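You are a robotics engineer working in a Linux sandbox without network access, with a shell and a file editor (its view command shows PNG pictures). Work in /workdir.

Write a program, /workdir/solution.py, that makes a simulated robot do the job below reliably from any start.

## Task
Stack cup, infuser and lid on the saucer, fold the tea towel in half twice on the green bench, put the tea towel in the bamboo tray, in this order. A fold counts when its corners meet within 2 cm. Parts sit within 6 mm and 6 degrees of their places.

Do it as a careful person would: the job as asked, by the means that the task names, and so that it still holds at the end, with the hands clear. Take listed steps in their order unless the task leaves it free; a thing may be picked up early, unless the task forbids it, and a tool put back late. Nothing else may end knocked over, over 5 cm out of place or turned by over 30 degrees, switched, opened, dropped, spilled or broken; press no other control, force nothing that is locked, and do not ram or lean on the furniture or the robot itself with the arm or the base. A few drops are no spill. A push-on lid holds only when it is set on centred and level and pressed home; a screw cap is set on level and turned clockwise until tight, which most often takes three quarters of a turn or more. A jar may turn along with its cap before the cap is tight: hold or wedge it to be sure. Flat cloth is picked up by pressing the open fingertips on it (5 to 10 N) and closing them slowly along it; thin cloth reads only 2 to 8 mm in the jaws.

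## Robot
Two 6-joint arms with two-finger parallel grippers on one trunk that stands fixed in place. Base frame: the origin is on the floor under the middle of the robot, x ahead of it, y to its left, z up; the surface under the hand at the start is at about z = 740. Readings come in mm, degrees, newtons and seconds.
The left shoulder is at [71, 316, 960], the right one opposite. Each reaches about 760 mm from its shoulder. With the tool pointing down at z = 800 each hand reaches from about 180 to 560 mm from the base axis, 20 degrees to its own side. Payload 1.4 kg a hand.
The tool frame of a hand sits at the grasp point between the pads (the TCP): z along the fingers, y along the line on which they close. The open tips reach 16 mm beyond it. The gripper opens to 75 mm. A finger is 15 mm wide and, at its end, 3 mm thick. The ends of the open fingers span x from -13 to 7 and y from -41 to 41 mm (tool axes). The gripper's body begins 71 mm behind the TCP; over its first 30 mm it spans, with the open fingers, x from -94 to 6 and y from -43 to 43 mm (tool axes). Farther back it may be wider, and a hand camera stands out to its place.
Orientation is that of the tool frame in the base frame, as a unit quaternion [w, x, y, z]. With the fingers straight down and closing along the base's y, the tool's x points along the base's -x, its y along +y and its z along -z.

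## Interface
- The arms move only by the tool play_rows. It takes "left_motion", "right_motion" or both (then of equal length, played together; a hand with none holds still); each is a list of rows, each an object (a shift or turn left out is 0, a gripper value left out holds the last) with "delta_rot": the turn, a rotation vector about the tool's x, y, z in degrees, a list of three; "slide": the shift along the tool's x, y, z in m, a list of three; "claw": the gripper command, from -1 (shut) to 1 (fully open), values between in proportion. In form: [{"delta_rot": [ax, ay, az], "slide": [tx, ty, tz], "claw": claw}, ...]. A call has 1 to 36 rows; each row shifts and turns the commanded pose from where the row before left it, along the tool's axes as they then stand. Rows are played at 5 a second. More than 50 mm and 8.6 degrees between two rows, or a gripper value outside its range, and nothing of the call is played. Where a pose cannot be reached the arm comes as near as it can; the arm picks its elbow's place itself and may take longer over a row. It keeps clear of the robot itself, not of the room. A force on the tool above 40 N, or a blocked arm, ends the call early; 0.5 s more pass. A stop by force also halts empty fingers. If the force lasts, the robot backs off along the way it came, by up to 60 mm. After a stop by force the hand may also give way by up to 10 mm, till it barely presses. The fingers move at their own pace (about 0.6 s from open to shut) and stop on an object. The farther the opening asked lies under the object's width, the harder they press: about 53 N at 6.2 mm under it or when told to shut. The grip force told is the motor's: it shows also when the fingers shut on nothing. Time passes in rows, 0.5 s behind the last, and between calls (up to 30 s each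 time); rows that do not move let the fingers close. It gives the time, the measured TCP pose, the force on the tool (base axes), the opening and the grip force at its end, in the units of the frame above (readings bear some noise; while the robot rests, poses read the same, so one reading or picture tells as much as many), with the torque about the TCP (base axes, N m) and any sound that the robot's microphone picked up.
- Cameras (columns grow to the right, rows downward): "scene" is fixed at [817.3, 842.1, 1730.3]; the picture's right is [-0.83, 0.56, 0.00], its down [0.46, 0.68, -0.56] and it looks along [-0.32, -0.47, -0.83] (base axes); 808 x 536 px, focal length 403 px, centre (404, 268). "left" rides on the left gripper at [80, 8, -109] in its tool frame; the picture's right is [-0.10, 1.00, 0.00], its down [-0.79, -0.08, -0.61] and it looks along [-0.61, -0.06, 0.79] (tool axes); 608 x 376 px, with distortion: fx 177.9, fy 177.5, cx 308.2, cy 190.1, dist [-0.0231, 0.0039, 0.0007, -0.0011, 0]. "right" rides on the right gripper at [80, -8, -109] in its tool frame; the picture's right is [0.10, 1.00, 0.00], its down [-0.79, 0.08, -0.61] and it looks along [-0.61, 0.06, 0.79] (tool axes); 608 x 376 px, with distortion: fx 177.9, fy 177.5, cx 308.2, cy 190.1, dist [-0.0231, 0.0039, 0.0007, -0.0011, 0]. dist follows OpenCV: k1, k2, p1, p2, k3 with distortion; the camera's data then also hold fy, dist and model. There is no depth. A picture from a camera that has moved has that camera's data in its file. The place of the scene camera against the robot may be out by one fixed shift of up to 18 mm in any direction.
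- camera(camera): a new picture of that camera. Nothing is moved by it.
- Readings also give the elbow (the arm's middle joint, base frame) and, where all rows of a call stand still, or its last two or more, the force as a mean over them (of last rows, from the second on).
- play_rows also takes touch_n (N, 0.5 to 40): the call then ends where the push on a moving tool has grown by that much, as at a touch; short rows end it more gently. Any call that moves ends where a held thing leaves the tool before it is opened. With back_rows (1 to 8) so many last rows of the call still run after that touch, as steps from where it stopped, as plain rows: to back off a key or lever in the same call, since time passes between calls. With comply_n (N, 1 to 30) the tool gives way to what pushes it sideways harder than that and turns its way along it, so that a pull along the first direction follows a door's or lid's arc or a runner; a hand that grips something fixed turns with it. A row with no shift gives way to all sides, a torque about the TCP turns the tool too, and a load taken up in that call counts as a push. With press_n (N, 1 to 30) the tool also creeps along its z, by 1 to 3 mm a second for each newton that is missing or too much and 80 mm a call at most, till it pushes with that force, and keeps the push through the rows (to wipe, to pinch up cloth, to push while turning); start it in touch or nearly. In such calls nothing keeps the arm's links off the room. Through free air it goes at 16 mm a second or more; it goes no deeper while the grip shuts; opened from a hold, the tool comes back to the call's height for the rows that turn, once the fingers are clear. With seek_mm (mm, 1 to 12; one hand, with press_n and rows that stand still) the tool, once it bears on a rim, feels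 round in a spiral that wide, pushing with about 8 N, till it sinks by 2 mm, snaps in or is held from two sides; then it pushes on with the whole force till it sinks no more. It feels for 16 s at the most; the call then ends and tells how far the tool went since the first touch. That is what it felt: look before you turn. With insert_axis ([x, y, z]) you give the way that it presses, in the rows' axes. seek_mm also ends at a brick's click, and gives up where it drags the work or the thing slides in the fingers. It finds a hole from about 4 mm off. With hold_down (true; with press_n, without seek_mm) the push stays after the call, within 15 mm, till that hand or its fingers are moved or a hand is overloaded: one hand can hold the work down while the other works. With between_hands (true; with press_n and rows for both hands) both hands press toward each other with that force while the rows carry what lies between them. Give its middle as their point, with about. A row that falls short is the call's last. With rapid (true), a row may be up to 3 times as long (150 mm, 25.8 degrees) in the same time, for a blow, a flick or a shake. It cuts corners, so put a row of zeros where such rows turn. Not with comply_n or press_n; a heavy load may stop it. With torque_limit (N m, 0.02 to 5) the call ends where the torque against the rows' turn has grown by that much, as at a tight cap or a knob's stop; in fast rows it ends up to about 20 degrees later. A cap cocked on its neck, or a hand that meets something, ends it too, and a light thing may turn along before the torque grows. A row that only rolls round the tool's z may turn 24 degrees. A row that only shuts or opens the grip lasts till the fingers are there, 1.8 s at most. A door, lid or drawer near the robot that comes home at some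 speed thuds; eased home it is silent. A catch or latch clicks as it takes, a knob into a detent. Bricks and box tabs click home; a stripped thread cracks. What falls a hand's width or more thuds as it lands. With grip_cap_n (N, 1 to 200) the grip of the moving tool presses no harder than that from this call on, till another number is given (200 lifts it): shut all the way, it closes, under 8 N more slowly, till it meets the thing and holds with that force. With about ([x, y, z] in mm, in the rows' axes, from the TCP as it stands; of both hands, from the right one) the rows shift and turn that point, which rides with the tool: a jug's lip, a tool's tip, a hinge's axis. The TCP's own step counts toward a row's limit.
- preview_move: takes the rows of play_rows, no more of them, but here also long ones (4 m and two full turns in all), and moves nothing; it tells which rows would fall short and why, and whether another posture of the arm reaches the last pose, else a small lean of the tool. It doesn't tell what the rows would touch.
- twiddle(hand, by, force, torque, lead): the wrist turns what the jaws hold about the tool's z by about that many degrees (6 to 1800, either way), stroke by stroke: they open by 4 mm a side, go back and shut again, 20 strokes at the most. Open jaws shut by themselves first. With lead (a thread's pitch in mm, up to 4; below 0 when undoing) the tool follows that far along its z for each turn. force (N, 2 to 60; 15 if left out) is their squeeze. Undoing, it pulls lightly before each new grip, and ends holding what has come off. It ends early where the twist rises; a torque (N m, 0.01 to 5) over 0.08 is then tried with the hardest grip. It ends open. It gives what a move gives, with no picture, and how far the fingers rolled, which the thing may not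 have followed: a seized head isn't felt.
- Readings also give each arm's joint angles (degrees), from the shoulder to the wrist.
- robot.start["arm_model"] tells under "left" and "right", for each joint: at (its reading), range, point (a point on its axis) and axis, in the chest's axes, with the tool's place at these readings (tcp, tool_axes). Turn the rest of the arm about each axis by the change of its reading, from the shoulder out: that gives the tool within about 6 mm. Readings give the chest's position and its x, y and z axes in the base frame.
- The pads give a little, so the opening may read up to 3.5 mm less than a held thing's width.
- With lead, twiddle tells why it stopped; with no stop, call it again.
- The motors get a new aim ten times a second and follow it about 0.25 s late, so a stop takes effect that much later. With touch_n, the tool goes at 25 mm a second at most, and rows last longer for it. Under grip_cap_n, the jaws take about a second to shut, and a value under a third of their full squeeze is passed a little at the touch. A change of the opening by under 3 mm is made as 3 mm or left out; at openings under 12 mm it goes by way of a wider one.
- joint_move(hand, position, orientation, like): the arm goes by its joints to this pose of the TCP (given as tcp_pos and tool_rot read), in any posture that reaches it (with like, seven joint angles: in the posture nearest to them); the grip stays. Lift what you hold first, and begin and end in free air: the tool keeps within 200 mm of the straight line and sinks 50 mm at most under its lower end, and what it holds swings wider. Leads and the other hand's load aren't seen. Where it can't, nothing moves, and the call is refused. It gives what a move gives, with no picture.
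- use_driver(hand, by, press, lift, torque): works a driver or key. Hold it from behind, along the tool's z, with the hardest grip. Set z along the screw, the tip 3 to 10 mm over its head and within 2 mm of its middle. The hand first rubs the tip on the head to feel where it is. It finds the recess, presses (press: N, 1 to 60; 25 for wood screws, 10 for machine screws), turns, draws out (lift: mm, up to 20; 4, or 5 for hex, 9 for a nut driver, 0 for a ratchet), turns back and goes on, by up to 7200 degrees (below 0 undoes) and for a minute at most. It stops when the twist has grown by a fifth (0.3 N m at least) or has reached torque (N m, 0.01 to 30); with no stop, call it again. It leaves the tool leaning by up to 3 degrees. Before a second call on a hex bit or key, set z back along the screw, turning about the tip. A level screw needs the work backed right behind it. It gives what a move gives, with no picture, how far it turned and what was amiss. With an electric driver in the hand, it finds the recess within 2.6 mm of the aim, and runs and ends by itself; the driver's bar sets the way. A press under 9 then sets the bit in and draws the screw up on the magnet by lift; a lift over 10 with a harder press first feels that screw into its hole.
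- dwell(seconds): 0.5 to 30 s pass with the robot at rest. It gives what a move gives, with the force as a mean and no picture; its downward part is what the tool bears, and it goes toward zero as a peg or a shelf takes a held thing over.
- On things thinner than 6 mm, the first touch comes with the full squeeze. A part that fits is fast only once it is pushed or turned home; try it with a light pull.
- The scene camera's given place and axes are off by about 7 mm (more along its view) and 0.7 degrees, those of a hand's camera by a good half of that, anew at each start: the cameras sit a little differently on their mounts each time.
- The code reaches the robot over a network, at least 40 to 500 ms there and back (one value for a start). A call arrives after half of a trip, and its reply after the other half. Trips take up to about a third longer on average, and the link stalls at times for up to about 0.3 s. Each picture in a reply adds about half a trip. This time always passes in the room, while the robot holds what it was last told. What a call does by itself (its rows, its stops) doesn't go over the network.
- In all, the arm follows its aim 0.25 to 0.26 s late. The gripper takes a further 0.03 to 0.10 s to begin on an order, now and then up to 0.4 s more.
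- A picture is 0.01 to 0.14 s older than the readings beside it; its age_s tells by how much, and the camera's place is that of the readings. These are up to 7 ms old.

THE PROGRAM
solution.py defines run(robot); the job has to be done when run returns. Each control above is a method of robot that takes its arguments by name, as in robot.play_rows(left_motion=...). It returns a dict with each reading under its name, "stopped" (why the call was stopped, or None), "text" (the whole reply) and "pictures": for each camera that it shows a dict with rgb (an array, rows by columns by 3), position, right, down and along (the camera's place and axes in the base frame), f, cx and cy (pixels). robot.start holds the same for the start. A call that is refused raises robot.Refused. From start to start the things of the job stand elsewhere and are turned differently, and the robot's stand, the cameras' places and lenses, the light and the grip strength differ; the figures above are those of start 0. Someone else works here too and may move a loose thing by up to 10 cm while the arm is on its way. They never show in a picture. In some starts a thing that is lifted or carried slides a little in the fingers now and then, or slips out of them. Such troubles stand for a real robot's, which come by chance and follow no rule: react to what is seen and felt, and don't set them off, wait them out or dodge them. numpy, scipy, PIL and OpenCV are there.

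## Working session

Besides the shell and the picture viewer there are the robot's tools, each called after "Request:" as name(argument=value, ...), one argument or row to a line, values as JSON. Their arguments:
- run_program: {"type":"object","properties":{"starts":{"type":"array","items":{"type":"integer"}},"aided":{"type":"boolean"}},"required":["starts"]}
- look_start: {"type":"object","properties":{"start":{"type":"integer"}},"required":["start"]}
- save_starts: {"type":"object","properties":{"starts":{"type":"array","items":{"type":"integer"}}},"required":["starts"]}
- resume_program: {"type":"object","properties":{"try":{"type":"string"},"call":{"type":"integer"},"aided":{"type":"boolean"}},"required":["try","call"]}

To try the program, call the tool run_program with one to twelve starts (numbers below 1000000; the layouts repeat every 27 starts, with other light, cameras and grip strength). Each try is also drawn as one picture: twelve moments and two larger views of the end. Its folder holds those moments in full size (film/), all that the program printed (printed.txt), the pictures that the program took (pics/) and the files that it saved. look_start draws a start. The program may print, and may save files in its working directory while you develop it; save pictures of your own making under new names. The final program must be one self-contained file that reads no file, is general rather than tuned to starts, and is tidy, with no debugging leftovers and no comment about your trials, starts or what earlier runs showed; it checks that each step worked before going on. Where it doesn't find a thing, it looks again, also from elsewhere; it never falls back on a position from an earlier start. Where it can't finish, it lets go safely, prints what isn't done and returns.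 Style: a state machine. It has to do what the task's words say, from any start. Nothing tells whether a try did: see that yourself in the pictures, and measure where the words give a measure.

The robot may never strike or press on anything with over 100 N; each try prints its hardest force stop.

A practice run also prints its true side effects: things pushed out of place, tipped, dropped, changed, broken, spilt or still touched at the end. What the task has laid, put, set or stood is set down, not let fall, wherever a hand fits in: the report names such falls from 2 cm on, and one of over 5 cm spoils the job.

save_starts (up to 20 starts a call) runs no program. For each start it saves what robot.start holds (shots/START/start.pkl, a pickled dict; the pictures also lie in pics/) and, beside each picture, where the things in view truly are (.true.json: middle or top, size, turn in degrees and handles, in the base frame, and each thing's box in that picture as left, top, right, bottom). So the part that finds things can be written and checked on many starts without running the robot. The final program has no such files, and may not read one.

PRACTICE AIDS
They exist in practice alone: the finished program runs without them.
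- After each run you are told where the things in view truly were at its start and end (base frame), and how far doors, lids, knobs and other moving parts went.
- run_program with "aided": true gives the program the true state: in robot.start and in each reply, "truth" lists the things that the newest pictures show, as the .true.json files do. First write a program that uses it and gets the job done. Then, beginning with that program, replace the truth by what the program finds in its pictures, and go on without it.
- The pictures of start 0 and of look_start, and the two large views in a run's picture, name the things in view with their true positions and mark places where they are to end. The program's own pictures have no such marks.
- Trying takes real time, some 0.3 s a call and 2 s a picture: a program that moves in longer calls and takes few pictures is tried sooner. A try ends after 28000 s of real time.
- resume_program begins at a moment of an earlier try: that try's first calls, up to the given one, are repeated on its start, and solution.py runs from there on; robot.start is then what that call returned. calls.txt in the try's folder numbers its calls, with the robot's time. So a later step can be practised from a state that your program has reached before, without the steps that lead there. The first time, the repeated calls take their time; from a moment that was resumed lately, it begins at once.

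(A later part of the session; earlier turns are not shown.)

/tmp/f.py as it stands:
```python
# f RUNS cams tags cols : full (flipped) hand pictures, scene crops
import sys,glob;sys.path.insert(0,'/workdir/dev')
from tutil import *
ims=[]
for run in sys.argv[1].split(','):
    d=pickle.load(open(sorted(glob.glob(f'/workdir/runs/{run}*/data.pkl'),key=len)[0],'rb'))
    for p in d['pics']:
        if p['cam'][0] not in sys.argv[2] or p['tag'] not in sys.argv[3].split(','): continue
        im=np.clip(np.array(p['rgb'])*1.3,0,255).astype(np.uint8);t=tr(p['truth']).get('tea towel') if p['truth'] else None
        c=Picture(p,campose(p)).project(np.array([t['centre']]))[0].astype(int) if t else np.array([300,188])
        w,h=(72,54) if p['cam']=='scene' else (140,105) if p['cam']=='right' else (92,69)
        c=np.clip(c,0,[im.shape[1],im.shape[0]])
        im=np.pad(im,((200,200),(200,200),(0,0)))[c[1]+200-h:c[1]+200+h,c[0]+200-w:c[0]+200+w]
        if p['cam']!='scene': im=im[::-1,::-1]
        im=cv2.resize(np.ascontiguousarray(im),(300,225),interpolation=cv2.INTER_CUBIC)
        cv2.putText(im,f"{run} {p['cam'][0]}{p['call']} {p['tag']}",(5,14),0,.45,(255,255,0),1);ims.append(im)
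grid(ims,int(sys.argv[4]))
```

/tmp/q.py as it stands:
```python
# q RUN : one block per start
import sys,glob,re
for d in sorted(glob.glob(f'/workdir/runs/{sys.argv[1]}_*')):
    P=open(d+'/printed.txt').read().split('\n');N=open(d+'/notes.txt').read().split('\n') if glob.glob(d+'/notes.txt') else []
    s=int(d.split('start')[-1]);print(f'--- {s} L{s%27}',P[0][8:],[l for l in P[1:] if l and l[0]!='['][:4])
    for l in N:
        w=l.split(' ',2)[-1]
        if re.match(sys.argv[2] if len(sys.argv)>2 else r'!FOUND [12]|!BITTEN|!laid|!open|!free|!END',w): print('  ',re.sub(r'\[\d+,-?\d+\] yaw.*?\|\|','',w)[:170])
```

Request:
run_program(
  starts=[135,140,148,145,136,144,152,137,143,154,160,158],
  aided=true,
)

```text
start 135: the program ran to its end; ended at 167 s after 160 calls; force stops 0; side effects: none; picture: runs/139_start135/film.png
truly, at the start (base frame, mm): saucer middle [477.0, 398.0, 748.0], turned -87.0 degrees; infuser cup middle [308.0, 425.0, 776.0], turned 109.0 degrees; steel infuser middle [432.0, 558.0, 769.0], turned 110.0 degrees; cup lid middle [693.0, 327.0, 755.0], turned -67.0 degrees; tea towel middle [421.0, 46.0, 741.0], its own corners [[256.0, -173.0, 741.0], [566.0, -190.0, 741.0], [589.0, 267.0, 741.0], [275.0, 281.0, 743.0]], 99% lying open; green bench top [595.0, 50.0, 740.0], turned -90.0 degrees; linen tray top [445.0, -320.0, 745.0], turned -90.0 degrees; bamboo tray middle [445.0, -320.0, 755.0], turned -90.0 degrees
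truly, at the end (base frame, mm): saucer middle [477.0, 398.0, 748.0], turned -87.0 degrees; infuser cup middle [308.0, 425.0, 776.0], turned 109.0 degrees; steel infuser middle [432.0, 558.0, 769.0], turned 110.0 degrees; cup lid middle [693.0, 327.0, 755.0], turned -67.0 degrees; tea towel middle [428.0, -317.0, 753.0], its own corners [[323.0, -360.0, 746.0], [314.0, -371.0, 751.0], [310.0, -377.0, 746.0], [317.0, -369.0, 746.0]], 25% lying open; green bench top [595.0, 50.0, 740.0], turned -90.0 degrees; linen tray top [445.0, -320.0, 745.0], turned -90.0 degrees; bamboo tray middle [445.0, -320.0, 755.0], turned -90.0 degrees
VARIANT {'SPINE_INSET': 1.0}
[9 6] !FOUND 0 [422,46] yaw -2.8 d[309,309] w[457,457] || [[256,-173,741],[566,-189,741],[588,268,741],[274,281,743]] top 752.0
[26 19] !FOUND 0 [454,48] yaw -3.1 d[317,317] w[453,456] || [[286,-168,741],[600,-189,741],[624,269,741],[308,285,743]] top 743.0
[42 38] PINCHED [2.5,1.9] [1.8,-3.2]
[86 74] !FOUND 1 [438,-22] yaw -14.3 d[321,319] w[225,221] || HALF [3,8,2] [1,9,2] yaw -14.1 at [[256,-91,741],[563,-168,741]] top 753.0
[101 91] PINCHED [3.8,3.4] [-3.4,3.0]
[114 108] !FOUND 2 [416,-26] yaw -2.4 d[159,164] w[238,200] || GAP 17.1 [[-10,4,-2],[1,1,2],[6,-4,0],[3,0,-2]] at [489,-124,742] top 773.0
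the towel's corners may not meet
[131 137] !BITTEN 6.10 || GAP 25.8 [[-5,-7,1],[6,5,14],[2,2,-7],[-4,-1,-9]] at [461,-93,759] top 787.0
[154 164] !END || GAP 21.4 [[7,9,-1],[-2,-2,4],[-6,-8,-1],[1,0,-1]] at [316,-368,747] top 779.0

start 140: the program ran to its end; ended at 147 s after 159 calls; force stops 0; side effects: none; picture: runs/139_start140/film.png
truly, at the start (base frame, mm): saucer middle [473.0, 415.0, 748.0], turned -103.0 degrees; infuser cup middle [319.0, 376.0, 776.0], turned 65.0 degrees; steel infuser middle [652.0, 495.0, 769.0], turned -136.0 degrees; cup lid middle [688.0, 261.0, 755.0], turned -98.0 degrees; tea towel middle [427.0, 63.0, 741.0], its own corners [[295.0, -177.0, 741.0], [604.0, -150.0, 741.0], [561.0, 306.0, 741.0], [249.0, 275.0, 743.0]], 99% lying open; green bench top [595.0, 50.0, 740.0], turned -90.0 degrees; linen tray top [445.0, -320.0, 745.0], turned -90.0 degrees; bamboo tray middle [445.0, -320.0, 755.0], turned -90.0 degrees
truly, at the end (base frame, mm): saucer middle [473.0, 415.0, 748.0], turned -103.0 degrees; infuser cup middle [319.0, 376.0, 776.0], turned 65.0 degrees; steel infuser middle [652.0, 495.0, 769.0], turned -136.0 degrees; cup lid middle [688.0, 261.0, 755.0], turned -98.0 degrees; tea towel middle [444.0, -324.0, 756.0], its own corners [[336.0, -359.0, 746.0], [334.0, -386.0, 750.0], [328.0, -386.0, 746.0], [336.0, -372.0, 746.0]], 23% lying open; green bench top [595.0, 50.0, 740.0], turned -90.0 degrees; linen tray top [445.0, -320.0, 745.0], turned -90.0 degrees; bamboo tray middle [445.0, -320.0, 755.0], turned -90.0 degrees
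VARIANT {'SPINE_INSET': 11.0, 'RELEASE_LEAN': 25.0}
[9 5] !FOUND 0 [435,63] yaw 5.6 d[305,310] w[456,458] || [[302,-177,741],[611,-149,741],[568,307,741],[256,275,743]] top 752.0
[28 20] !FOUND 0 [457,57] yaw 4.8 d[314,316] w[453,456] || [[321,-180,741],[633,-158,741],[595,299,741],[280,271,743]] top 743.0
[44 37] PINCHED [2.4,1.7] [2.3,0.9]
[84 67] !FOUND 1 [445,-22] yaw -14.9 d[318,320] w[225,223] || HALF [0,3,2] [1,11,1] yaw -14.5 at [[264,-89,741],[569,-171,741]] top 754.0
[101 81] PINCHED [2.0,3.4] [-2.8,8.5]
[114 97] !FOUND 2 [412,-20] yaw 4.2 d[159,153] w[213,217] || GAP 15.3 [[-11,1,-1],[2,5,2],[5,-2,0],[4,-3,-1]] at [491,-114,742] top 776.0
[130 118] !BITTEN 4.40 || GAP 23.1 [[-7,-11,2],[7,6,9],[2,4,-6],[-2,1,-6]] at [461,-83,753] top 778.0
[153 144] !END || GAP 28.2 [[2,17,-1],[1,-10,3],[-5,-10,-1],[2,4,-1]] at [341,-376,747] top 787.0
not done: put the towel in the tray

start 148: the program ran to its end; ended at 197 s after 164 calls; force stops 0; side effects: none; picture: runs/139_start148/film.png
truly, at the start (base frame, mm): saucer middle [356.0, 435.0, 748.0], turned 92.0 degrees; infuser cup middle [320.0, 268.0, 776.0], turned -38.0 degrees; steel infuser middle [668.0, 305.0, 769.0], turned 46.0 degrees; cup lid middle [548.0, 328.0, 755.0], turned 97.0 degrees; tea towel middle [490.0, -48.0, 741.0], its own corners [[363.0, -291.0, 741.0], [672.0, -257.0, 741.0], [619.0, 198.0, 741.0], [307.0, 160.0, 743.0]], 99% lying open; green bench top [595.0, -50.0, 740.0], turned -90.0 degrees; linen tray top [445.0, -420.0, 745.0], turned -90.0 degrees
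truly, at the end (base frame, mm): saucer middle [356.0, 435.0, 748.0], turned 92.0 degrees; infuser cup middle [320.0, 268.0, 776.0], turned -38.0 degrees; steel infuser middle [668.0, 305.0, 769.0], turned 46.0 degrees; cup lid middle [548.0, 328.0, 755.0], turned 97.0 degrees; tea towel middle [430.0, -424.0, 751.0], its own corners [[312.0, -456.0, 753.0], [311.0, -478.0, 748.0], [308.0, -479.0, 746.0], [313.0, -468.0, 746.0]], 26% lying open; green bench top [595.0, -50.0, 740.0], turned -90.0 degrees; linen tray top [445.0, -420.0, 745.0], turned -90.0 degrees; bamboo tray middle [445.0, -420.0, 755.0], turned -90.0 degrees
VARIANT {'SPINE_INSET': 1.0, 'OVERHANG': (95.0, 0)}
[9 6] !FOUND 0 [485,-43] yaw 6.9 d[310,309] w[459,458] || [[358,-288,741],[667,-254,741],[613,201,741],[301,162,743]] top 752.0
[28 22] !FOUND 0 [455,-44] yaw 7.4 d[317,317] w[457,454] || [[329,-290,741],[640,-250,741],[582,202,741],[270,162,743]] top 743.0
[44 47] PINCHED [2.4,2.4] [1.4,1.6]
[83 83] !FOUND 1 [433,-56] yaw -13.6 d[317,317] w[230,237] || HALF [1,7,2] [1,8,1] yaw -14.2 at [[252,-131,741],[558,-209,741]] top 753.0
[105 114] PINCHED [4.1,3.6] [-0.9,3.4]
[118 133] !FOUND 2 [414,-57] yaw -0.1 d[158,153] w[224,237] || GAP 13.9 [[-8,4,-2],[1,1,2],[4,-3,1],[3,-1,-1]] at [486,-172,743] top 756.0
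[135 163] !BITTEN 6.20 || GAP 9.5 [[-5,-3,4],[2,1,2],[2,1,-2],[0,0,-4]] at [460,-138,752] top 777.0
[158 193] !END || GAP 24.4 [[1,14,5],[0,-8,0],[-3,-9,-2],[2,2,-2]] at [307,-468,748] top 773.0
not done: put the towel in the tray

start 145: the program ran to its end; ended at 188 s after 199 calls; force stops 0; side effects: none; picture: runs/139_start145/film.png
truly, at the start (base frame, mm): saucer middle [479.0, 338.0, 748.0], turned -84.0 degrees; infuser cup middle [338.0, 399.0, 776.0], turned -90.0 degrees; steel infuser middle [713.0, 211.0, 769.0], turned -85.0 degrees; cup lid middle [514.0, 471.0, 755.0], turned -59.0 degrees; tea towel middle [443.0, 15.0, 741.0], its own corners [[304.0, -222.0, 741.0], [614.0, -203.0, 741.0], [584.0, 254.0, 741.0], [271.0, 232.0, 743.0]], 99% lying open; green bench top [595.0, 0.0, 740.0], turned -90.0 degrees; linen tray top [445.0, -370.0, 745.0], turned -90.0 degrees; bamboo tray middle [445.0, -370.0, 755.0], turned -90.0 degrees
truly, at the end (base frame, mm): saucer middle [479.0, 338.0, 748.0], turned -84.0 degrees; infuser cup middle [338.0, 399.0, 776.0], turned -90.0 degrees; steel infuser middle [713.0, 211.0, 769.0], turned -85.0 degrees; cup lid middle [514.0, 471.0, 755.0], turned -59.0 degrees; tea towel middle [420.0, -370.0, 751.0], its own corners [[340.0, -429.0, 752.0], [325.0, -446.0, 767.0], [316.0, -448.0, 757.0], [323.0, -435.0, 749.0]], 24% lying open; green bench top [595.0, 0.0, 740.0], turned -90.0 degrees; linen tray top [445.0, -370.0, 745.0], turned -90.0 degrees; bamboo tray middle [445.0, -370.0, 755.0], turned -90.0 degrees
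VARIANT {'SPINE_INSET': 11.0, 'OVERHANG': (95.0, 0)}
[9 5] !FOUND 0 [440,16] yaw 3.9 d[308,310] w[459,460] || [[301,-221,741],[611,-202,741],[581,255,741],[268,233,743]] top 752.0
[28 19] !FOUND 0 [457,14] yaw 3.9 d[315,316] w[454,458] || [[316,-222,741],[630,-203,741],[599,254,741],[284,230,743]] top 743.0
[44 36] PINCHED [2.4,2.2] [-1.5,0.6]
[85 66] !FOUND 1 [444,-53] yaw -20.3 d[317,316] w[228,230] || HALF [2,7,2] [0,8,2] yaw -20.6 at [[256,-105,741],[552,-217,741]] top 752.0
[119 101] !EMPTY 3.20 || HALF [1,8,2] [2,9,1] yaw -19.3 at [[263,-100,741],[560,-204,741]] top 763.0
[139 119] PINCHED [3.2,3.0] [-2.1,2.4]
[152 136] !FOUND 2 [413,-42] yaw 1.9 d[159,158] w[234,224] || GAP 16.2 [[-11,0,-1],[2,6,2],[5,-2,0],[3,-3,0]] at [492,-151,742] top 774.0
[168 158] !BITTEN 6.60 || GAP 26.9 [[-5,-7,1],[6,6,16],[2,2,-10],[-4,-1,-8]] at [468,-120,758] top 786.0
[193 184] !END || GAP 31.0 [[14,11,-4],[-1,-7,11],[-10,-9,1],[-3,4,-7]] at [324,-439,756] top 771.0

start 136: the program ran to its end; ended at 317 s after 313 calls; force stops 0; side effects: none; picture: runs/139_start136/film.png
truly, at the start (base frame, mm): saucer middle [372.0, 409.0, 748.0], turned 120.0 degrees; infuser cup middle [217.0, 299.0, 776.0], turned 70.0 degrees; steel infuser middle [336.0, 251.0, 769.0], turned 128.0 degrees; cup lid middle [661.0, 382.0, 755.0], turned 94.0 degrees; tea towel middle [337.0, -52.0, 741.0], its own corners [[176.0, -274.0, 741.0], [487.0, -285.0, 741.0], [500.0, 172.0, 741.0], [186.0, 180.0, 743.0]], 99% lying open; green bench top [495.0, -50.0, 740.0], turned -90.0 degrees; linen tray top [345.0, -420.0, 745.0], turned -90.0 degrees
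truly, at the end (base frame, mm): saucer middle [372.0, 409.0, 748.0], turned 120.0 degrees; infuser cup middle [217.0, 299.0, 776.0], turned 70.0 degrees; steel infuser middle [336.0, 251.0, 769.0], turned 128.0 degrees; cup lid middle [661.0, 382.0, 755.0], turned 94.0 degrees; tea towel middle [332.0, -405.0, 751.0], its own corners [[236.0, -465.0, 746.0], [237.0, -492.0, 749.0], [238.0, -499.0, 746.0], [245.0, -483.0, 750.0]], 25% lying open; green bench top [495.0, -50.0, 740.0], turned -90.0 degrees; linen tray top [345.0, -420.0, 745.0], turned -90.0 degrees; bamboo tray middle [345.0, -420.0, 755.0], turned -90.0 degrees
VARIANT {'SPINE_INSET': 1.0, 'OVERHANG': (0, 85.0)}
[9 5] !FOUND 0 [327,-56] yaw -1.9 d[314,311] w[454,455] || [[171,-277,741],[482,-289,741],[496,168,741],[182,177,743]] top 752.0
[28 22] !FOUND 0 [459,-58] yaw -1.8 d[322,322] w[450,456] || [[300,-278,741],[615,-291,741],[629,168,741],[313,175,743]] top 743.0
[44 40] PINCHED [2.5,2.5] [9.0,-16.9]
[86 74] !FOUND 1 [421,-56] yaw -21.9 d[322,324] w[224,229] || HALF [0,3,2] [0,10,2] yaw -21.5 at [[236,-101,741],[530,-220,741]] top 754.0
[125 116] !EMPTY 3.70 || HALF [0,4,2] [0,9,2] yaw -21.5 at [[239,-94,741],[534,-213,741]] top 761.0
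[176 167] PINCHED [3.7,1.6] [0.3,-7.2]
second_fold: the arm stopped (stopped in row 3 (right hand): the held thing left the tool; the commanded pose is now the measured one)
[187 179] !FOUND 1 [423,-45] yaw -19.6 d[320,273] w[229,232] || HALF [1,4,2] [0,10,2] yaw -18.9 at [[243,-91,741],[539,-196,741]] top 773.0
the towel's corners may not meet
[255 245] PINCHED [4.3,3.1] [-2.2,3.9]
[268 268] !FOUND 2 [397,-41] yaw 11.3 d[163,160] w[232,226] || GAP 17.2 [[-10,2,-2],[-1,0,2],[7,-1,0],[4,-1,-2]] at [492,-132,742] top 755.0
[284 285] !BITTEN 4.70 || GAP 18.7 [[-3,-8,7],[1,1,1],[4,5,-5],[-1,1,-3]] at [460,-103,751] top 774.0
[307 313] !END || GAP 34.1 [[-3,20,-2],[-2,-7,1],[-1,-14,-2],[6,2,2]] at [230,-488,748] top 773.0

start 144: the program ran to its end; ended at 221 s after 141 calls; force stops 0; side effects: none; picture: runs/139_start144/film.png
truly, at the start (base frame, mm): saucer middle [403.0, 325.0, 748.0], turned -98.0 degrees; infuser cup middle [216.0, 439.0, 776.0], turned 62.0 degrees; steel infuser middle [615.0, 293.0, 769.0], turned -113.0 degrees; cup lid middle [432.0, 503.0, 755.0], turned -6.0 degrees; tea towel middle [351.0, 26.0, 741.0], its own corners [[189.0, -196.0, 741.0], [500.0, -207.0, 741.0], [515.0, 250.0, 741.0], [201.0, 259.0, 743.0]], 99% lying open; green bench top [495.0, 0.0, 740.0], turned -90.0 degrees; linen tray top [345.0, -370.0, 745.0], turned -90.0 degrees
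truly, at the end (base frame, mm): saucer middle [403.0, 325.0, 748.0], turned -98.0 degrees; infuser cup middle [216.0, 439.0, 776.0], turned 62.0 degrees; steel infuser middle [615.0, 293.0, 769.0], turned -113.0 degrees; cup lid middle [432.0, 503.0, 755.0], turned -6.0 degrees; tea towel middle [334.0, -356.0, 750.0], its own corners [[257.0, -439.0, 746.0], [244.0, -451.0, 748.0], [244.0, -453.0, 746.0], [245.0, -447.0, 746.0]], 26% lying open; green bench top [495.0, 0.0, 740.0], turned -90.0 degrees; linen tray top [345.0, -370.0, 745.0], turned -90.0 degrees; bamboo tray middle [345.0, -370.0, 755.0], turned -90.0 degrees
VARIANT {'SPINE_INSET': 11.0, 'OVERHANG': (0, 85.0), 'RELEASE_LEAN': 25.0}
[9 8] !FOUND 0 [355,25] yaw -1.7 d[311,308] w[457,459] || [[194,-199,741],[505,-210,741],[521,247,741],[207,256,743]] top 752.0
[26 30] !FOUND 0 [454,10] yaw -2.3 d[318,317] w[453,454] || [[291,-210,741],[605,-225,741],[623,231,741],[307,243,743]] top 743.0
[41 63] PINCHED [2.3,2.3] [0.6,-7.7]
[62 94] !FOUND 1 [422,-68] yaw -14.6 d[322,326] w[225,226] || HALF [0,7,2] [-2,7,2] yaw -14.6 at [[245,-137,741],[552,-217,741]] top 752.0
[79 120] PINCHED [5.1,3.4] [1.9,-1.8]
[92 142] !FOUND 2 [411,-71] yaw -1.4 d[164,160] w[225,216] || GAP 9.5 [[-4,3,-3],[2,2,2],[3,-2,1],[0,-3,-1]] at [489,-178,744] top 766.0
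[110 175] !BITTEN 6.80 || GAP 12.2 [[0,1,-7],[2,0,5],[2,0,3],[-3,-2,-2]] at [466,-141,750] top 777.0
[135 215] !END || GAP 19.1 [[10,8,0],[-4,-3,2],[-4,-5,0],[-2,1,0]] at [251,-450,746] top 768.0

start 152: the program ran to its end; ended at 171 s after 175 calls; force stops 0; side effects: none; picture: runs/139_start152/film.png
truly, at the start (base frame, mm): saucer middle [460.0, 343.0, 748.0], turned -80.0 degrees; infuser cup middle [242.0, 377.0, 776.0], turned 62.0 degrees; steel infuser middle [599.0, 383.0, 769.0], turned 141.0 degrees; cup lid middle [731.0, 358.0, 755.0], turned 56.0 degrees; tea towel middle [378.0, -3.0, 741.0], its own corners [[230.0, -234.0, 741.0], [540.0, -228.0, 741.0], [529.0, 230.0, 741.0], [215.0, 221.0, 743.0]], 99% lying open; green bench top [545.0, 0.0, 740.0], turned -90.0 degrees; linen tray top [395.0, -370.0, 745.0], turned -90.0 degrees; bamboo tray middle [395.0, -370.0, 755.0], turned -90.0 degrees
truly, at the end (base frame, mm): saucer middle [460.0, 343.0, 748.0], turned -80.0 degrees; infuser cup middle [242.0, 377.0, 776.0], turned 62.0 degrees; steel infuser middle [599.0, 383.0, 769.0], turned 141.0 degrees; cup lid middle [731.0, 358.0, 755.0], turned 56.0 degrees; tea towel middle [386.0, -368.0, 749.0], its own corners [[303.0, -452.0, 748.0], [300.0, -456.0, 758.0], [296.0, -458.0, 752.0], [302.0, -447.0, 749.0]], 26% lying open; green bench top [545.0, 0.0, 740.0], turned -90.0 degrees; linen tray top [395.0, -370.0, 745.0], turned -90.0 degrees; bamboo tray middle [395.0, -370.0, 755.0], turned -90.0 degrees
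VARIANT {'SPINE_INSET': 1.0, 'OVERHANG': (0, 70.0)}
[9 6] !FOUND 0 [378,1] yaw 1.4 d[311,308] w[458,460] || [[229,-230,741],[539,-224,741],[529,234,741],[215,225,743]] top 752.0
[27 20] !FOUND 0 [456,-1] yaw 1.3 d[317,316] w[454,457] || [[305,-230,741],[620,-226,741],[609,232,741],[293,223,743]] top 743.0
[43 39] PINCHED [2.4,2.4] [5.5,-2.9]
[86 71] !FOUND 1 [426,-54] yaw -13.5 d[319,317] w[227,235] || HALF [4,6,2] [1,10,2] yaw -13.8 at [[245,-128,741],[552,-205,741]] top 754.0
[115 101] PINCHED [3.6,3.4] [-2.2,8.8]
[128 118] !FOUND 2 [414,-49] yaw 2.9 d[157,154] w[228,243] || GAP 13.2 [[-5,5,-2],[3,4,2],[1,-6,2],[0,-3,0]] at [491,-162,744] top 763.0
[146 142] !BITTEN 4.30 || GAP 11.7 [[-1,0,-2],[5,3,4],[-2,-2,0],[-2,-2,-2]] at [464,-134,760] top 780.0
[169 168] !END || GAP 12.9 [[3,1,-4],[0,-3,6],[-4,-5,0],[2,6,-3]] at [300,-451,752] top 769.0

start 137: the program ran to its end; ended at 295 s after 200 calls; force stops 0; side effects: none; picture: runs/139_start137/film.png
truly, at the start (base frame, mm): saucer middle [454.0, 390.0, 748.0], turned -82.0 degrees; infuser cup middle [258.0, 361.0, 776.0], turned -133.0 degrees; steel infuser middle [590.0, 336.0, 769.0], turned 100.0 degrees; cup lid middle [391.0, 543.0, 755.0], turned -126.0 degrees; tea towel middle [424.0, 60.0, 741.0], its own corners [[269.0, -166.0, 741.0], [579.0, -169.0, 741.0], [582.0, 288.0, 741.0], [268.0, 288.0, 743.0]], 98% lying open; green bench top [545.0, 50.0, 740.0], turned -90.0 degrees; linen tray top [395.0, -320.0, 745.0], turned -90.0 degrees; bamboo tray middle [395.0, -320.0, 755.0], turned -90.0 degrees
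truly, at the end (base frame, mm): saucer middle [454.0, 390.0, 748.0], turned -82.0 degrees; infuser cup middle [258.0, 361.0, 776.0], turned -133.0 degrees; steel infuser middle [590.0, 336.0, 769.0], turned 100.0 degrees; cup lid middle [391.0, 543.0, 755.0], turned -126.0 degrees; tea towel middle [377.0, -315.0, 749.0], its own corners [[299.0, -409.0, 748.0], [296.0, -416.0, 755.0], [295.0, -416.0, 746.0], [317.0, -387.0, 748.0]], 26% lying open; green bench top [545.0, 50.0, 740.0], turned -90.0 degrees; linen tray top [395.0, -320.0, 745.0], turned -90.0 degrees; bamboo tray middle [395.0, -320.0, 755.0], turned -90.0 degrees
VARIANT {'SPINE_INSET': 11.0, 'OVERHANG': (0, 100.0)}
[9 8] !FOUND 0 [427,57] yaw -0.6 d[309,310] w[460,458] || [[270,-169,741],[580,-173,741],[585,284,741],[271,285,743]] top 752.0
[28 32] !FOUND 0 [457,52] yaw -0.7 d[316,318] w[454,456] || [[298,-171,741],[612,-178,741],[616,280,741],[300,282,743]] top 743.0
[44 58] PINCHED [2.6,1.9] [3.8,-2.0]
[79 104] !FOUND 1 [424,-30] yaw -14.3 d[319,321] w[228,222] || HALF [2,7,2] [-1,8,2] yaw -13.9 at [[243,-100,741],[551,-177,741]] top 753.0
[121 164] !EMPTY 3.30 || HALF [1,8,2] [2,10,2] yaw -13.5 at [[248,-93,741],[552,-167,741]] top 761.0
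[141 190] PINCHED [3.3,3.3] [-0.2,6.7]
[154 213] !FOUND 2 [415,-21] yaw 2.0 d[159,163] w[223,235] || GAP 11.6 [[-6,1,-2],[2,2,2],[4,-2,0],[0,-2,-1]] at [489,-131,743] top 754.0
[171 250] !BITTEN 6.00 || GAP 19.1 [[-6,-6,7],[6,4,2],[6,5,-3],[-5,-2,-7]] at [460,-98,754] top 778.0
[194 289] !END || GAP 36.5 [[-3,-2,-1],[-6,-9,6],[-7,-9,-3],[15,20,-1]] at [303,-411,749] top 767.0
not done: put the towel in the tray

start 143: the program ran to its end; ended at 411 s after 423 calls; force stops 0; side effects: none; picture: runs/139_start143/film.png
truly, at the start (base frame, mm): saucer middle [486.0, 256.0, 748.0], turned -90.0 degrees; infuser cup middle [264.0, 371.0, 776.0], turned -104.0 degrees; steel infuser middle [743.0, 234.0, 769.0], turned 163.0 degrees; cup lid middle [476.0, 386.0, 755.0], turned -95.0 degrees; tea towel middle [397.0, -30.0, 741.0], its own corners [[229.0, -247.0, 741.0], [539.0, -268.0, 741.0], [567.0, 189.0, 741.0], [254.0, 207.0, 743.0]], 99% lying open; green bench top [545.0, -50.0, 740.0], turned -90.0 degrees; linen tray top [395.0, -420.0, 745.0], turned -90.0 degrees
truly, at the end (base frame, mm): saucer middle [486.0, 256.0, 748.0], turned -90.0 degrees; infuser cup middle [264.0, 371.0, 776.0], turned -104.0 degrees; steel infuser middle [743.0, 234.0, 769.0], turned 163.0 degrees; cup lid middle [476.0, 386.0, 755.0], turned -95.0 degrees; tea towel middle [431.0, -22.0, 747.0], its own corners [[474.0, -158.0, 741.0], [500.0, -130.0, 741.0], [584.0, -46.0, 741.0], [393.0, -22.0, 741.0]], 31% lying open; green bench top [545.0, -50.0, 740.0], turned -90.0 degrees; linen tray top [395.0, -420.0, 745.0], turned -90.0 degrees; bamboo tray middle [395.0, -420.0, 755.0], turned -90.0 degrees
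VARIANT {'SPINE_INSET': 1.0, 'OVERHANG': (0, 0), 'RELEASE_HEIGHT': 55.0, 'RELEASE_OPENING': 75.0}
[9 6] !FOUND 0 [390,-31] yaw -3.6 d[310,309] w[458,460] || [[221,-248,741],[531,-269,741],[559,188,741],[246,206,743]] top 752.0
[28 21] !FOUND 0 [459,-59] yaw -3.1 d[317,316] w[455,454] || [[290,-275,741],[604,-296,741],[629,162,741],[313,178,743]] top 743.0
[44 48] PINCHED [2.0,2.5] [3.4,-4.6]
[105 90] !FOUND 1 [406,-47] yaw -25.3 d[319,321] w[226,232] || HALF [1,9,2] [1,16,2] yaw -25.5 at [[215,-81,741],[499,-220,741]] top 755.0
[176 162] PINCHED [3.2,6.2] [-15.9,50.7]
second_fold: the pinch did not take the towel well
[184 176] !FOUND 1 [420,-49] yaw -22.4 d[317,306] w[227,221] || HALF [-2,10,1] [9,18,0] yaw -22.0 at [[237,-95,741],[514,-211,741]] top 757.0
[199 196] !EMPTY 5.60 || HALF [-1,9,1] [8,18,0] yaw -23.8 at [[233,-79,741],[510,-206,741]] top 762.0
[260 251] PINCHED [5.6,3.2] [-13.3,45.9]
second_fold: the pinch did not take the towel well
[268 265] !FOUND 1 [428,-50] yaw -20.4 d[313,301] w[225,221] || HALF [3,5,2] [9,17,0] yaw -19.4 at [[249,-104,741],[527,-208,741]] top 759.0
[331 326] PINCHED [3.8,4.5] [-13.7,56.7]
second_fold: the pinch did not take the towel well
[339 334] !FOUND 1 [445,-50] yaw -17.2 d[314,289] w[216,228] || HALF [14,1,2] [5,15,1] yaw -16.8 at [[265,-108,741],[553,-202,741]] top 762.0
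the towel's corners may not meet
[370 366] PINCHED [2.2,2.2] [13.8,-4.1]
[383 384] !FOUND 2 [402,-36] yaw 29.2 d[227,244] w[216,189] || [[467,-160,741],[493,-132,741],[577,-48,741],[386,-24,741]] top 772.0
the towel's corners may not meet
move_towel: the towel is not where it was
[396 393] !FOUND 2 [405,-40] yaw 31.8 d[230,254] w[241,186] || [[467,-160,741],[493,-132,741],[577,-48,741],[386,-24,741]] top 772.0
the towel's corners may not meet
move_towel: the towel is not where it was
[409 402] !FOUND 2 [405,-38] yaw 34.0 d[245,259] w[244,183] || [[467,-160,741],[493,-132,741],[577,-48,741],[386,-24,741]] top 772.0
the towel's corners may not meet
move_towel: the towel is out of the right hand's reach
[415 404] !FOUND 2 [402,-41] yaw 35.5 d[225,259] w[227,203] || [[467,-160,741],[493,-132,741],[577,-48,741],[386,-24,741]] top 772.0
the towel's corners may not meet
move_towel: the towel is not where it was
not done: put the towel in the tray

start 154: the program ran to its end; ended at 195 s after 155 calls; force stops 0; side effects: none; picture: runs/139_start154/film.png
truly, at the start (base frame, mm): saucer middle [400.0, 442.0, 748.0], turned -153.0 degrees; infuser cup middle [330.0, 254.0, 776.0], turned 37.0 degrees; steel infuser middle [613.0, 257.0, 769.0], turned 174.0 degrees; cup lid middle [542.0, 420.0, 755.0], turned -47.0 degrees; tea towel middle [376.0, -59.0, 741.0], its own corners [[215.0, -281.0, 741.0], [526.0, -292.0, 741.0], [539.0, 165.0, 741.0], [225.0, 173.0, 743.0]], 98% lying open; green bench top [545.0, -50.0, 740.0], turned -90.0 degrees; linen tray top [395.0, -420.0, 745.0], turned -90.0 degrees
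truly, at the end (base frame, mm): saucer middle [400.0, 442.0, 748.0], turned -153.0 degrees; infuser cup middle [330.0, 254.0, 776.0], turned 37.0 degrees; steel infuser middle [613.0, 257.0, 769.0], turned 174.0 degrees; cup lid middle [542.0, 420.0, 755.0], turned -47.0 degrees; tea towel middle [388.0, -420.0, 754.0], its own corners [[273.0, -450.0, 746.0], [278.0, -480.0, 747.0], [281.0, -475.0, 746.0], [289.0, -459.0, 746.0]], 24% lying open; green bench top [545.0, -50.0, 740.0], turned -90.0 degrees; linen tray top [395.0, -420.0, 745.0], turned -90.0 degrees; bamboo tray middle [395.0, -420.0, 755.0], turned -90.0 degrees
VARIANT {'SPINE_INSET': 11.0, 'OVERHANG': (0, 0), 'RELEASE_HEIGHT': 50.0, 'RELEASE_OPENING': 75.0, 'RELEASE_LEAN': 50.0}
[9 7] !FOUND 0 [376,-59] yaw -1.8 d[311,307] w[460,460] || [[214,-283,741],[525,-294,741],[538,163,741],[224,171,743]] top 752.0
[28 27] !FOUND 0 [459,-60] yaw -1.7 d[318,315] w[455,456] || [[295,-281,741],[610,-294,741],[623,164,741],[309,172,743]] top 743.0
[44 53] PINCHED [2.3,1.7] [2.7,-2.1]
[85 94] !FOUND 1 [426,-57] yaw -13.5 d[318,320] w[229,234] || HALF [0,7,2] [-2,7,2] yaw -13.9 at [[246,-133,741],[553,-209,741]] top 753.0
[106 123] PINCHED [3.0,2.6] [3.5,2.1]
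[119 143] !FOUND 2 [414,-57] yaw -1.2 d[160,155] w[223,234] || GAP 11.0 [[-5,4,-2],[1,1,3],[3,-3,1],[2,-2,-1]] at [484,-175,743] top 754.0
[136 170] !BITTEN 5.00 || GAP 12.1 [[-2,0,-6],[3,1,5],[4,2,1],[-4,-2,-1]] at [459,-140,752] top 779.0
[149 190] !END || GAP 30.4 [[-7,16,0],[-2,-14,1],[1,-9,0],[9,7,0]] at [279,-468,746] top 783.0

start 160: the program ran to its end; ended at 228 s after 172 calls; force stops 0; side effects: none; picture: runs/139_start160/film.png
truly, at the start (base frame, mm): saucer middle [457.0, 272.0, 748.0], turned -63.0 degrees; infuser cup middle [269.0, 379.0, 776.0], turned 77.0 degrees; steel infuser middle [635.0, 170.0, 769.0], turned -73.0 degrees; cup lid middle [646.0, 341.0, 755.0], turned 5.0 degrees; tea towel middle [387.0, -21.0, 741.0], its own corners [[240.0, -252.0, 741.0], [550.0, -245.0, 741.0], [537.0, 213.0, 741.0], [223.0, 202.0, 743.0]], 99% lying open; green bench top [545.0, -50.0, 740.0], turned -90.0 degrees; linen tray top [395.0, -420.0, 745.0], turned -90.0 degrees; bamboo tray middle [395.0, -420.0, 755.0], turned -90.0 degrees
truly, at the end (base frame, mm): saucer middle [457.0, 272.0, 748.0], turned -63.0 degrees; infuser cup middle [269.0, 379.0, 776.0], turned 77.0 degrees; steel infuser middle [635.0, 170.0, 769.0], turned -73.0 degrees; cup lid middle [646.0, 341.0, 755.0], turned 5.0 degrees; tea towel middle [386.0, -420.0, 751.0], its own corners [[308.0, -483.0, 746.0], [281.0, -493.0, 747.0], [283.0, -500.0, 746.0], [299.0, -489.0, 746.0]], 27% lying open; green bench top [545.0, -50.0, 740.0], turned -90.0 degrees; linen tray top [395.0, -420.0, 745.0], turned -90.0 degrees; bamboo tray middle [395.0, -420.0, 755.0], turned -90.0 degrees
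VARIANT {'SPINE_INSET': 1.0, 'OVERHANG': (0, 0), 'RELEASE_HEIGHT': 50.0, 'RELEASE_OPENING': 30.0, 'RELEASE_LEAN': 50.0}
[9 7] !FOUND 0 [385,-22] yaw 1.5 d[308,310] w[458,459] || [[237,-254,741],[547,-248,741],[536,210,741],[222,201,743]] top 752.0
[28 28] !FOUND 0 [455,-38] yaw 1.9 d[317,314] w[454,457] || [[306,-268,741],[620,-262,741],[605,196,741],[290,185,743]] top 743.0
[44 55] PINCHED [2.0,2.4] [-2.9,1.8]
[84 97] !FOUND 1 [423,-60] yaw -15.1 d[319,318] w[227,225] || HALF [1,8,2] [-1,6,2] yaw -15.0 at [[242,-129,741],[548,-210,741]] top 753.0
[124 148] PINCHED [3.9,3.4] [-4.3,10.5]
[137 169] !FOUND 2 [410,-58] yaw 3.8 d[159,155] w[225,241] || GAP 17.6 [[-9,5,-2],[1,1,2],[6,-4,0],[2,-2,-1]] at [489,-162,743] top 757.0
[153 196] !BITTEN 4.60 || GAP 20.2 [[-6,-3,-1],[3,0,13],[2,2,-5],[0,0,-7]] at [466,-132,759] top 787.0
[166 223] !END || GAP 30.2 [[15,8,0],[-12,-2,1],[-10,-9,0],[6,2,0]] at [288,-494,746] top 768.0

start 158: the program ran to its end; ended at 304 s after 307 calls; force stops 0; side effects: none; picture: runs/139_start158/film.png
truly, at the start (base frame, mm): saucer middle [557.0, 174.0, 748.0], turned -101.0 degrees; infuser cup middle [374.0, 231.0, 776.0], turned -69.0 degrees; steel infuser middle [737.0, 51.0, 769.0], turned -79.0 degrees; cup lid middle [531.0, 325.0, 755.0], turned 115.0 degrees; tea towel middle [510.0, -145.0, 741.0], its own corners [[355.0, -372.0, 741.0], [666.0, -374.0, 741.0], [667.0, 84.0, 741.0], [353.0, 83.0, 743.0]], 100% lying open; green bench top [645.0, -150.0, 740.0], turned -90.0 degrees; linen tray top [495.0, -520.0, 745.0], turned -90.0 degrees
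truly, at the end (base frame, mm): saucer middle [557.0, 174.0, 748.0], turned -101.0 degrees; infuser cup middle [374.0, 231.0, 776.0], turned -69.0 degrees; steel infuser middle [737.0, 51.0, 769.0], turned -79.0 degrees; cup lid middle [531.0, 325.0, 755.0], turned 115.0 degrees; tea towel middle [456.0, -513.0, 752.0], its own corners [[352.0, -556.0, 755.0], [349.0, -588.0, 774.0], [348.0, -589.0, 772.0], [352.0, -577.0, 746.0]], 26% lying open; green bench top [645.0, -150.0, 740.0], turned -90.0 degrees; linen tray top [495.0, -520.0, 745.0], turned -90.0 degrees; bamboo tray middle [495.0, -520.0, 755.0], turned -90.0 degrees
VARIANT {'SPINE_INSET': 11.0, 'OVERHANG': (80.0, 0)}
[9 5] !FOUND 0 [507,-142] yaw 0.3 d[309,308] w[458,459] || [[353,-370,741],[664,-371,741],[663,87,741],[349,85,743]] top 752.0
[28 20] !FOUND 0 [467,-133] yaw -0.4 d[317,317] w[457,452] || [[310,-360,741],[624,-363,741],[627,91,741],[312,96,743]] top 743.0
[44 42] PINCHED [2.0,2.0] [1.3,-2.3]
[88 72] !FOUND 1 [488,-122] yaw -20.1 d[317,319] w[230,231] || HALF [2,8,2] [-7,49,2] yaw -16.8 at [[300,-176,741],[596,-287,741]] top 757.0
[158 143] !EMPTY 3.20 || HALF [1,9,2] [-11,49,2] yaw -16.2 at [[308,-164,741],[607,-272,741]] top 767.0
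[188 174] PINCHED [3.2,5.2] [28.2,-5.2]
second_fold: the pinch did not take the towel well
[196 187] !FOUND 1 [489,-115] yaw -19.7 d[309,303] w[226,225] || HALF [-11,11,1] [-6,48,2] yaw -15.9 at [[316,-178,741],[592,-275,741]] top 759.0
[248 238] PINCHED [3.2,2.7] [19.4,-4.0]
[261 255] !FOUND 2 [426,-111] yaw -4.9 d[162,148] w[235,233] || GAP 14.2 [[-8,4,-1],[1,-1,3],[3,-5,0],[3,2,-1]] at [491,-232,742] top 763.0
[278 274] !BITTEN 4.30 || GAP 17.3 [[-7,-5,7],[3,1,2],[1,1,-4],[2,2,-6]] at [467,-200,751] top 783.0
[301 301] !END || GAP 37.3 [[2,22,-7],[-1,-11,12],[-2,-12,10],[2,1,-16]] at [349,-577,762] top 783.0
```

```bash
cd /workdir; python3 /tmp/q.py 139 '!FOUND 2|!BITTEN|!laid|!open|!free|!down|!END' | grep -v "^---" | awk '{print}' | sed 's/ || / /; s/ at \[/ @[/' | cut -c1-120 | grep -v "FOUND 2 *\[\[" | head -90
```

```text
   !FOUND 2  GAP 17.1 [[-10,4,-2],[1,1,2],[6,-4,0],[3,0,-2]] @[489,-124,742] top 773.0
   !BITTEN 6.10 GAP 25.8 [[-5,-7,1],[6,5,14],[2,2,-7],[-4,-1,-9]] @[461,-93,759] top 787.0
   !laid 4.00 0.56 GAP 25.1 [[-9,2,2],[6,-4,14],[4,-1,-8],[-1,3,-9]] @[293,-354,799] top 826.0
   !open GAP 16.6 [[-3,6,-6],[-2,-1,9],[2,-7,0],[3,2,-4]] @[271,-370,778] top 800.0
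   !free GAP 13.3 [[3,6,-1],[-6,0,5],[-1,-6,-5],[5,1,2]] @[271,-365,754] top 793.0
   !down GAP 14.4 [[1,7,-2],[-5,-1,6],[0,-7,-4],[4,2,0]] @[274,-367,760] top 793.0
   !END GAP 21.4 [[7,9,-1],[-2,-2,4],[-6,-8,-1],[1,0,-1]] @[316,-368,747] top 779.0
   !FOUND 2  GAP 17.2 [[-10,2,-2],[-1,0,2],[7,-1,0],[4,-1,-2]] @[492,-132,742] top 755.0
   !BITTEN 4.70 GAP 18.7 [[-3,-8,7],[1,1,1],[4,5,-5],[-1,1,-3]] @[460,-103,751] top 774.0
   !laid 4.30 1.17 GAP 18.8 [[-7,2,8],[2,-1,1],[4,-4,-6],[1,2,-3]] @[262,-540,791] top 814.0
   !open GAP 20.6 [[-3,8,-6],[0,-3,10],[1,-11,1],[3,6,-6]] @[244,-560,772] top 803.0
   !free GAP 21.2 [[-2,5,8],[-3,-3,-4],[2,-4,-11],[3,2,7]] @[244,-554,753] top 784.0
   !down GAP 23.4 [[-4,6,8],[-2,-4,-4],[4,-5,-11],[1,2,6]] @[244,-555,760] top 785.0
   !END GAP 34.1 [[-3,20,-2],[-2,-7,1],[-1,-14,-2],[6,2,2]] @[230,-488,748] top 773.0
   !FOUND 2  GAP 11.6 [[-6,1,-2],[2,2,2],[4,-2,0],[0,-2,-1]] @[489,-131,743] top 754.0
   !BITTEN 6.00 GAP 19.1 [[-6,-6,7],[6,4,2],[6,5,-3],[-5,-2,-7]] @[460,-98,754] top 778.0
   !laid 5.70 0.18 GAP 19.4 [[-6,8,8],[3,-6,3],[4,-6,-1],[-2,3,-9]] @[325,-463,790] top 815.0
   !open GAP 54.5 [[-9,6,-23],[10,-14,24],[2,-5,19],[-2,12,-20]] @[306,-483,764] top 794.0
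   !free GAP 43.7 [[-3,9,-2],[-5,-15,1],[-5,-17,-2],[14,22,3]] @[300,-486,743] top 780.0
   !down GAP 43.9 [[-4,9,-2],[-4,-15,1],[-4,-17,-2],[13,23,4]] @[302,-485,743] top 780.0
   !END GAP 36.5 [[-3,-2,-1],[-6,-9,6],[-7,-9,-3],[15,20,-1]] @[303,-411,749] top 767.0
   !FOUND 2  GAP 15.3 [[-11,1,-1],[2,5,2],[5,-2,0],[4,-3,-1]] @[491,-114,742] top 776.0
   !BITTEN 4.40 GAP 23.1 [[-7,-11,2],[7,6,9],[2,4,-6],[-2,1,-6]] @[461,-83,753] top 778.0
   !laid 4.10 24.37 GAP 22.1 [[-12,3,-2],[3,-8,10],[6,0,-5],[3,4,-4]] @[298,-367,789] top 813.0
   !open GAP 32.8 [[-3,11,-2],[-5,-17,15],[4,-1,-9],[4,7,-5]] @[286,-371,768] top 795.0
   !free GAP 21.2 [[-3,9,2],[-5,-12,4],[4,-3,-6],[4,6,0]] @[286,-369,763] top 794.0
   !down GAP 27.1 [[-3,11,5],[-1,-16,6],[2,-2,-11],[1,7,-1]] @[292,-372,776] top 802.0
   !END GAP 28.2 [[2,17,-1],[1,-10,3],[-5,-10,-1],[2,4,-1]] @[341,-376,747] top 787.0
   !FOUND 2  GAP 9.5 [[-4,3,-3],[2,2,2],[3,-2,1],[0,-3,-1]] @[489,-178,744] top 766.0
   !BITTEN 6.80 GAP 12.2 [[0,1,-7],[2,0,5],[2,0,3],[-3,-2,-2]] @[466,-141,750] top 777.0
   !laid 6.50 25.42 GAP 15.7 [[4,1,-8],[-2,-3,6],[-1,-1,4],[-1,4,-1]] @[280,-496,782] top 809.0
   !open GAP 21.3 [[6,7,-8],[-2,-3,8],[3,-9,4],[-8,6,-4]] @[264,-512,764] top 791.0
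   !free GAP 26.4 [[14,4,-1],[-9,-8,4],[0,-1,-5],[-6,6,1]] @[256,-507,754] top 785.0
   !down GAP 21.0 [[12,1,0],[-7,-6,4],[1,-1,-4],[-5,6,0]] @[257,-507,757] top 787.0
   !END GAP 19.1 [[10,8,0],[-4,-3,2],[-4,-5,0],[-2,1,0]] @[251,-450,746] top 768.0
   !FOUND 2  GAP 16.2 [[-11,0,-1],[2,6,2],[5,-2,0],[3,-3,0]] @[492,-151,742] top 774.0
   !BITTEN 6.60 GAP 26.9 [[-5,-7,1],[6,6,16],[2,2,-10],[-4,-1,-8]] @[468,-120,758] top 786.0
   !laid 4.60 0.17 GAP 25.9 [[-6,6,1],[6,-7,15],[2,-2,-9],[-2,4,-7]] @[278,-410,794] top 824.0
   !open GAP 55.5 [[9,3,-14],[-4,-2,29],[-4,-5,12],[-2,5,-26]] @[263,-430,767] top 804.0
   !free GAP 33.6 [[14,8,7],[-9,-9,2],[-13,-9,-5],[7,10,-5]] @[259,-433,746] top 791.0
   !down GAP 32.4 [[13,8,8],[-8,-9,3],[-11,-9,-5],[6,10,-5]] @[261,-433,746] top 791.0
   !END GAP 31.0 [[14,11,-4],[-1,-7,11],[-10,-9,1],[-3,4,-7]] @[324,-439,756] top 771.0
   !FOUND 2  GAP 13.9 [[-8,4,-2],[1,1,2],[4,-3,1],[3,-1,-1]] @[486,-172,743] top 756.0
   !BITTEN 6.20 GAP 9.5 [[-5,-3,4],[2,1,2],[2,1,-2],[0,0,-4]] @[460,-138,752] top 777.0
   !laid 4.80 0.18 GAP 9.0 [[-2,5,3],[1,-2,2],[2,-2,-1],[0,0,-3]] @[271,-458,791] top 816.0
   !open GAP 31.4 [[-2,10,-12],[-3,-6,14],[2,-11,11],[2,7,-12]] @[251,-469,763] top 797.0
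   !free GAP 13.6 [[3,5,1],[-6,-4,3],[-4,-3,-2],[6,2,-1]] @[252,-462,743] top 796.0
   !down GAP 12.4 [[2,5,2],[-4,-3,2],[-3,-4,-5],[4,3,0]] @[255,-464,746] top 797.0
   !END GAP 24.4 [[1,14,5],[0,-8,0],[-3,-9,-2],[2,2,-2]] @[307,-468,748] top 773.0
   !FOUND 2  GAP 13.2 [[-5,5,-2],[3,4,2],[1,-6,2],[0,-3,0]] @[491,-162,744] top 763.0
   !BITTEN 4.30 GAP 11.7 [[-1,0,-2],[5,3,4],[-2,-2,0],[-2,-2,-2]] @[464,-134,760] top 780.0
   !laid 4.10 0.52 GAP 12.0 [[0,0,-3],[3,-6,5],[-1,3,1],[-1,2,-3]] @[325,-474,798] top 817.0
   !open GAP 28.2 [[1,-6,-14],[0,2,14],[-3,2,12],[1,1,-12]] @[304,-495,788] top 810.0
   !free GAP 16.8 [[3,1,0],[-2,-5,1],[-6,-3,-5],[4,7,4]] @[303,-502,765] top 786.0
   !down GAP 15.3 [[2,1,-1],[-1,-5,2],[-4,-4,-4],[3,7,3]] @[304,-502,766] top 790.0
   !END GAP 12.9 [[3,1,-4],[0,-3,6],[-4,-5,0],[2,6,-3]] @[300,-451,752] top 769.0
   !FOUND 2  GAP 11.0 [[-5,4,-2],[1,1,3],[3,-3,1],[2,-2,-1]] @[484,-175,743] top 754.0
   !BITTEN 5.00 GAP 12.1 [[-2,0,-6],[3,1,5],[4,2,1],[-4,-2,-1]] @[459,-140,752] top 779.0
   !laid 4.60 48.63 GAP 13.5 [[3,4,-4],[-2,-5,4],[1,-4,2],[-2,4,0]] @[319,-464,792] top 812.0
   !open GAP 44.8 [[-20,17,-12],[6,-10,10],[9,-10,9],[4,2,-8]] @[294,-470,759] top 785.0
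   !END GAP 30.4 [[-7,16,0],[-2,-14,1],[1,-9,0],[9,7,0]] @[279,-468,746] top 783.0
   !FOUND 2  GAP 14.2 [[-8,4,-1],[1,-1,3],[3,-5,0],[3,2,-1]] @[491,-232,742] top 763.0
   !BITTEN 4.30 GAP 17.3 [[-7,-5,7],[3,1,2],[1,1,-4],[2,2,-6]] @[467,-200,751] top 783.0
   !laid 4.20 1.42 GAP 18.1 [[-5,6,8],[1,-2,2],[1,-1,-4],[2,-2,-6]] @[349,-555,790] top 820.0
   !open GAP 25.5 [[-5,13,-2],[-2,-9,6],[0,-12,2],[7,7,-6]] @[328,-565,772] top 802.0
   !free GAP 20.6 [[-2,11,5],[-4,-5,0],[-1,-7,-5],[8,0,1]] @[327,-562,758] top 798.0
   !down GAP 21.0 [[-1,12,4],[-4,-4,0],[-1,-7,-5],[7,-1,0]] @[327,-563,759] top 797.0
   !END GAP 37.3 [[2,22,-7],[-1,-11,12],[-2,-12,10],[2,1,-16]] @[349,-577,762] top 783.0
   !FOUND 2  GAP 17.6 [[-9,5,-2],[1,1,2],[6,-4,0],[2,-2,-1]] @[489,-162,743] top 757.0
   !BITTEN 4.60 GAP 20.2 [[-6,-3,-1],[3,0,13],[2,2,-5],[0,0,-7]] @[466,-132,759] top 787.0
   !laid 4.50 48.91 GAP 20.3 [[-2,6,0],[-7,-8,8],[5,-1,-4],[5,2,-4]] @[308,-470,794] top 811.0
   !open GAP 19.4 [[1,7,-4],[-7,-6,8],[4,-1,-2],[2,1,-2]] @[305,-473,782] top 805.0
   !END GAP 30.2 [[15,8,0],[-12,-2,1],[-10,-9,0],[6,2,0]] @[288,-494,746] top 768.0
```

```bash
cd /workdir; for d in runs/139_*; do echo -n "${d##*start}: "; grep -E "corner|EMPTY|PINCHED" $d/notes.txt | tail -n +2 | awk '{if($3=="corner"){split($5,a,",");printf "%s(%.1f) ",$4,a[3]-740} else printf "%s%s ",substr($3,1,3),$4}' | cut -c1-420; done; python3 /tmp/f.py 139_start135,139_start140,139_start148,139_start144,139_start136,139_start137 r open,free 4
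```

```text
135: 0.31(-1.0) PIN[3.8,3.4] 
136: 1.11(-1.5) 1.35(-1.0) 2.29(-0.9) 1.07(-0.8) 0.85(-0.8) !EM3.70 0.94(-0.6) 2.75(-0.8) 1.52(-0.7) 1.91(-0.9) 1.85(-0.6) 1.78(-0.7) 1.38(-0.7) 1.44(-0.7) 1.40(-0.8) PIN[3.7,1.6] -1.41(-0.9) -2.19(-0.5) -1.76(-0.4) -4.73(0.5) -3.00(0.2) -1.38(-0.6) -5.34(1.1) -1.46(-0.4) -4.20(0.7) PIN[4.3,3.1] 
137: -1.18(0.3) -2.41(0.6) -2.42(0.7) -3.93(1.4) 0.54(0.0) !EM3.30 3.61(0.2) 0.29(0.5) PIN[3.3,3.3] 
140: -0.67(-1.1) PIN[2.0,3.4] 
143: -2.05(0.0) -3.23(0.2) -5.07(1.1) -4.68(0.7) -3.64(0.5) -3.93(0.6) -2.43(0.3) -4.49(0.9) -3.41(0.7) PIN[3.2,6.2] 0.02(-0.4) !EM5.60 2.21(-0.4) -2.42(0.4) -3.57(0.9) -5.21(0.7) -3.58(1.0) -4.42(1.1) -2.99(0.9) -3.36(0.8) -3.23(0.7) PIN[5.6,3.2] -2.89(0.4) -4.28(0.4) -4.95(0.6) -3.10(0.1) -3.37(0.4) -3.95(0.3) -3.05(0.4) -0.52(-0.2) PIN[3.8,4.5] -3.33(0.9) -3.24(0.9) 0.63(-0.2) PIN[2.2,2.2] 
144: -0.56(-0.1) PIN[5.1,3.4] 
145: -1.71(0.0) -1.63(0.0) -3.79(0.7) 0.59(-0.2) !EM3.20 4.73(0.0) 0.32(-0.1) PIN[3.2,3.0] 
148: -3.08(1.5) -0.74(1.1) PIN[4.1,3.6] 
152: -1.72(0.4) 1.99(-0.2) 0.01(-0.1) PIN[3.6,3.4] 
154: -1.74(0.3) 0.27(0.3) PIN[3.0,2.6] 
158: -1.41(0.6) 1.15(0.1) 1.17(0.2) 3.20(0.0) 2.97(0.4) 3.22(0.4) 2.19(0.2) 1.68(0.4) 3.01(0.5) !EM3.20 10.43(0.3) 1.66(0.2) 2.25(0.0) 0.17(0.5) PIN[3.2,5.2] -3.89(1.5) 1.63(0.3) 2.21(0.1) 2.14(0.1) 1.84(0.2) 0.87(0.5) PIN[3.2,2.7] 
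160: 1.04(-0.8) 1.22(-0.5) 2.02(-0.5) 0.98(-0.8) -1.00(0.0) PIN[3.9,3.4] 
```

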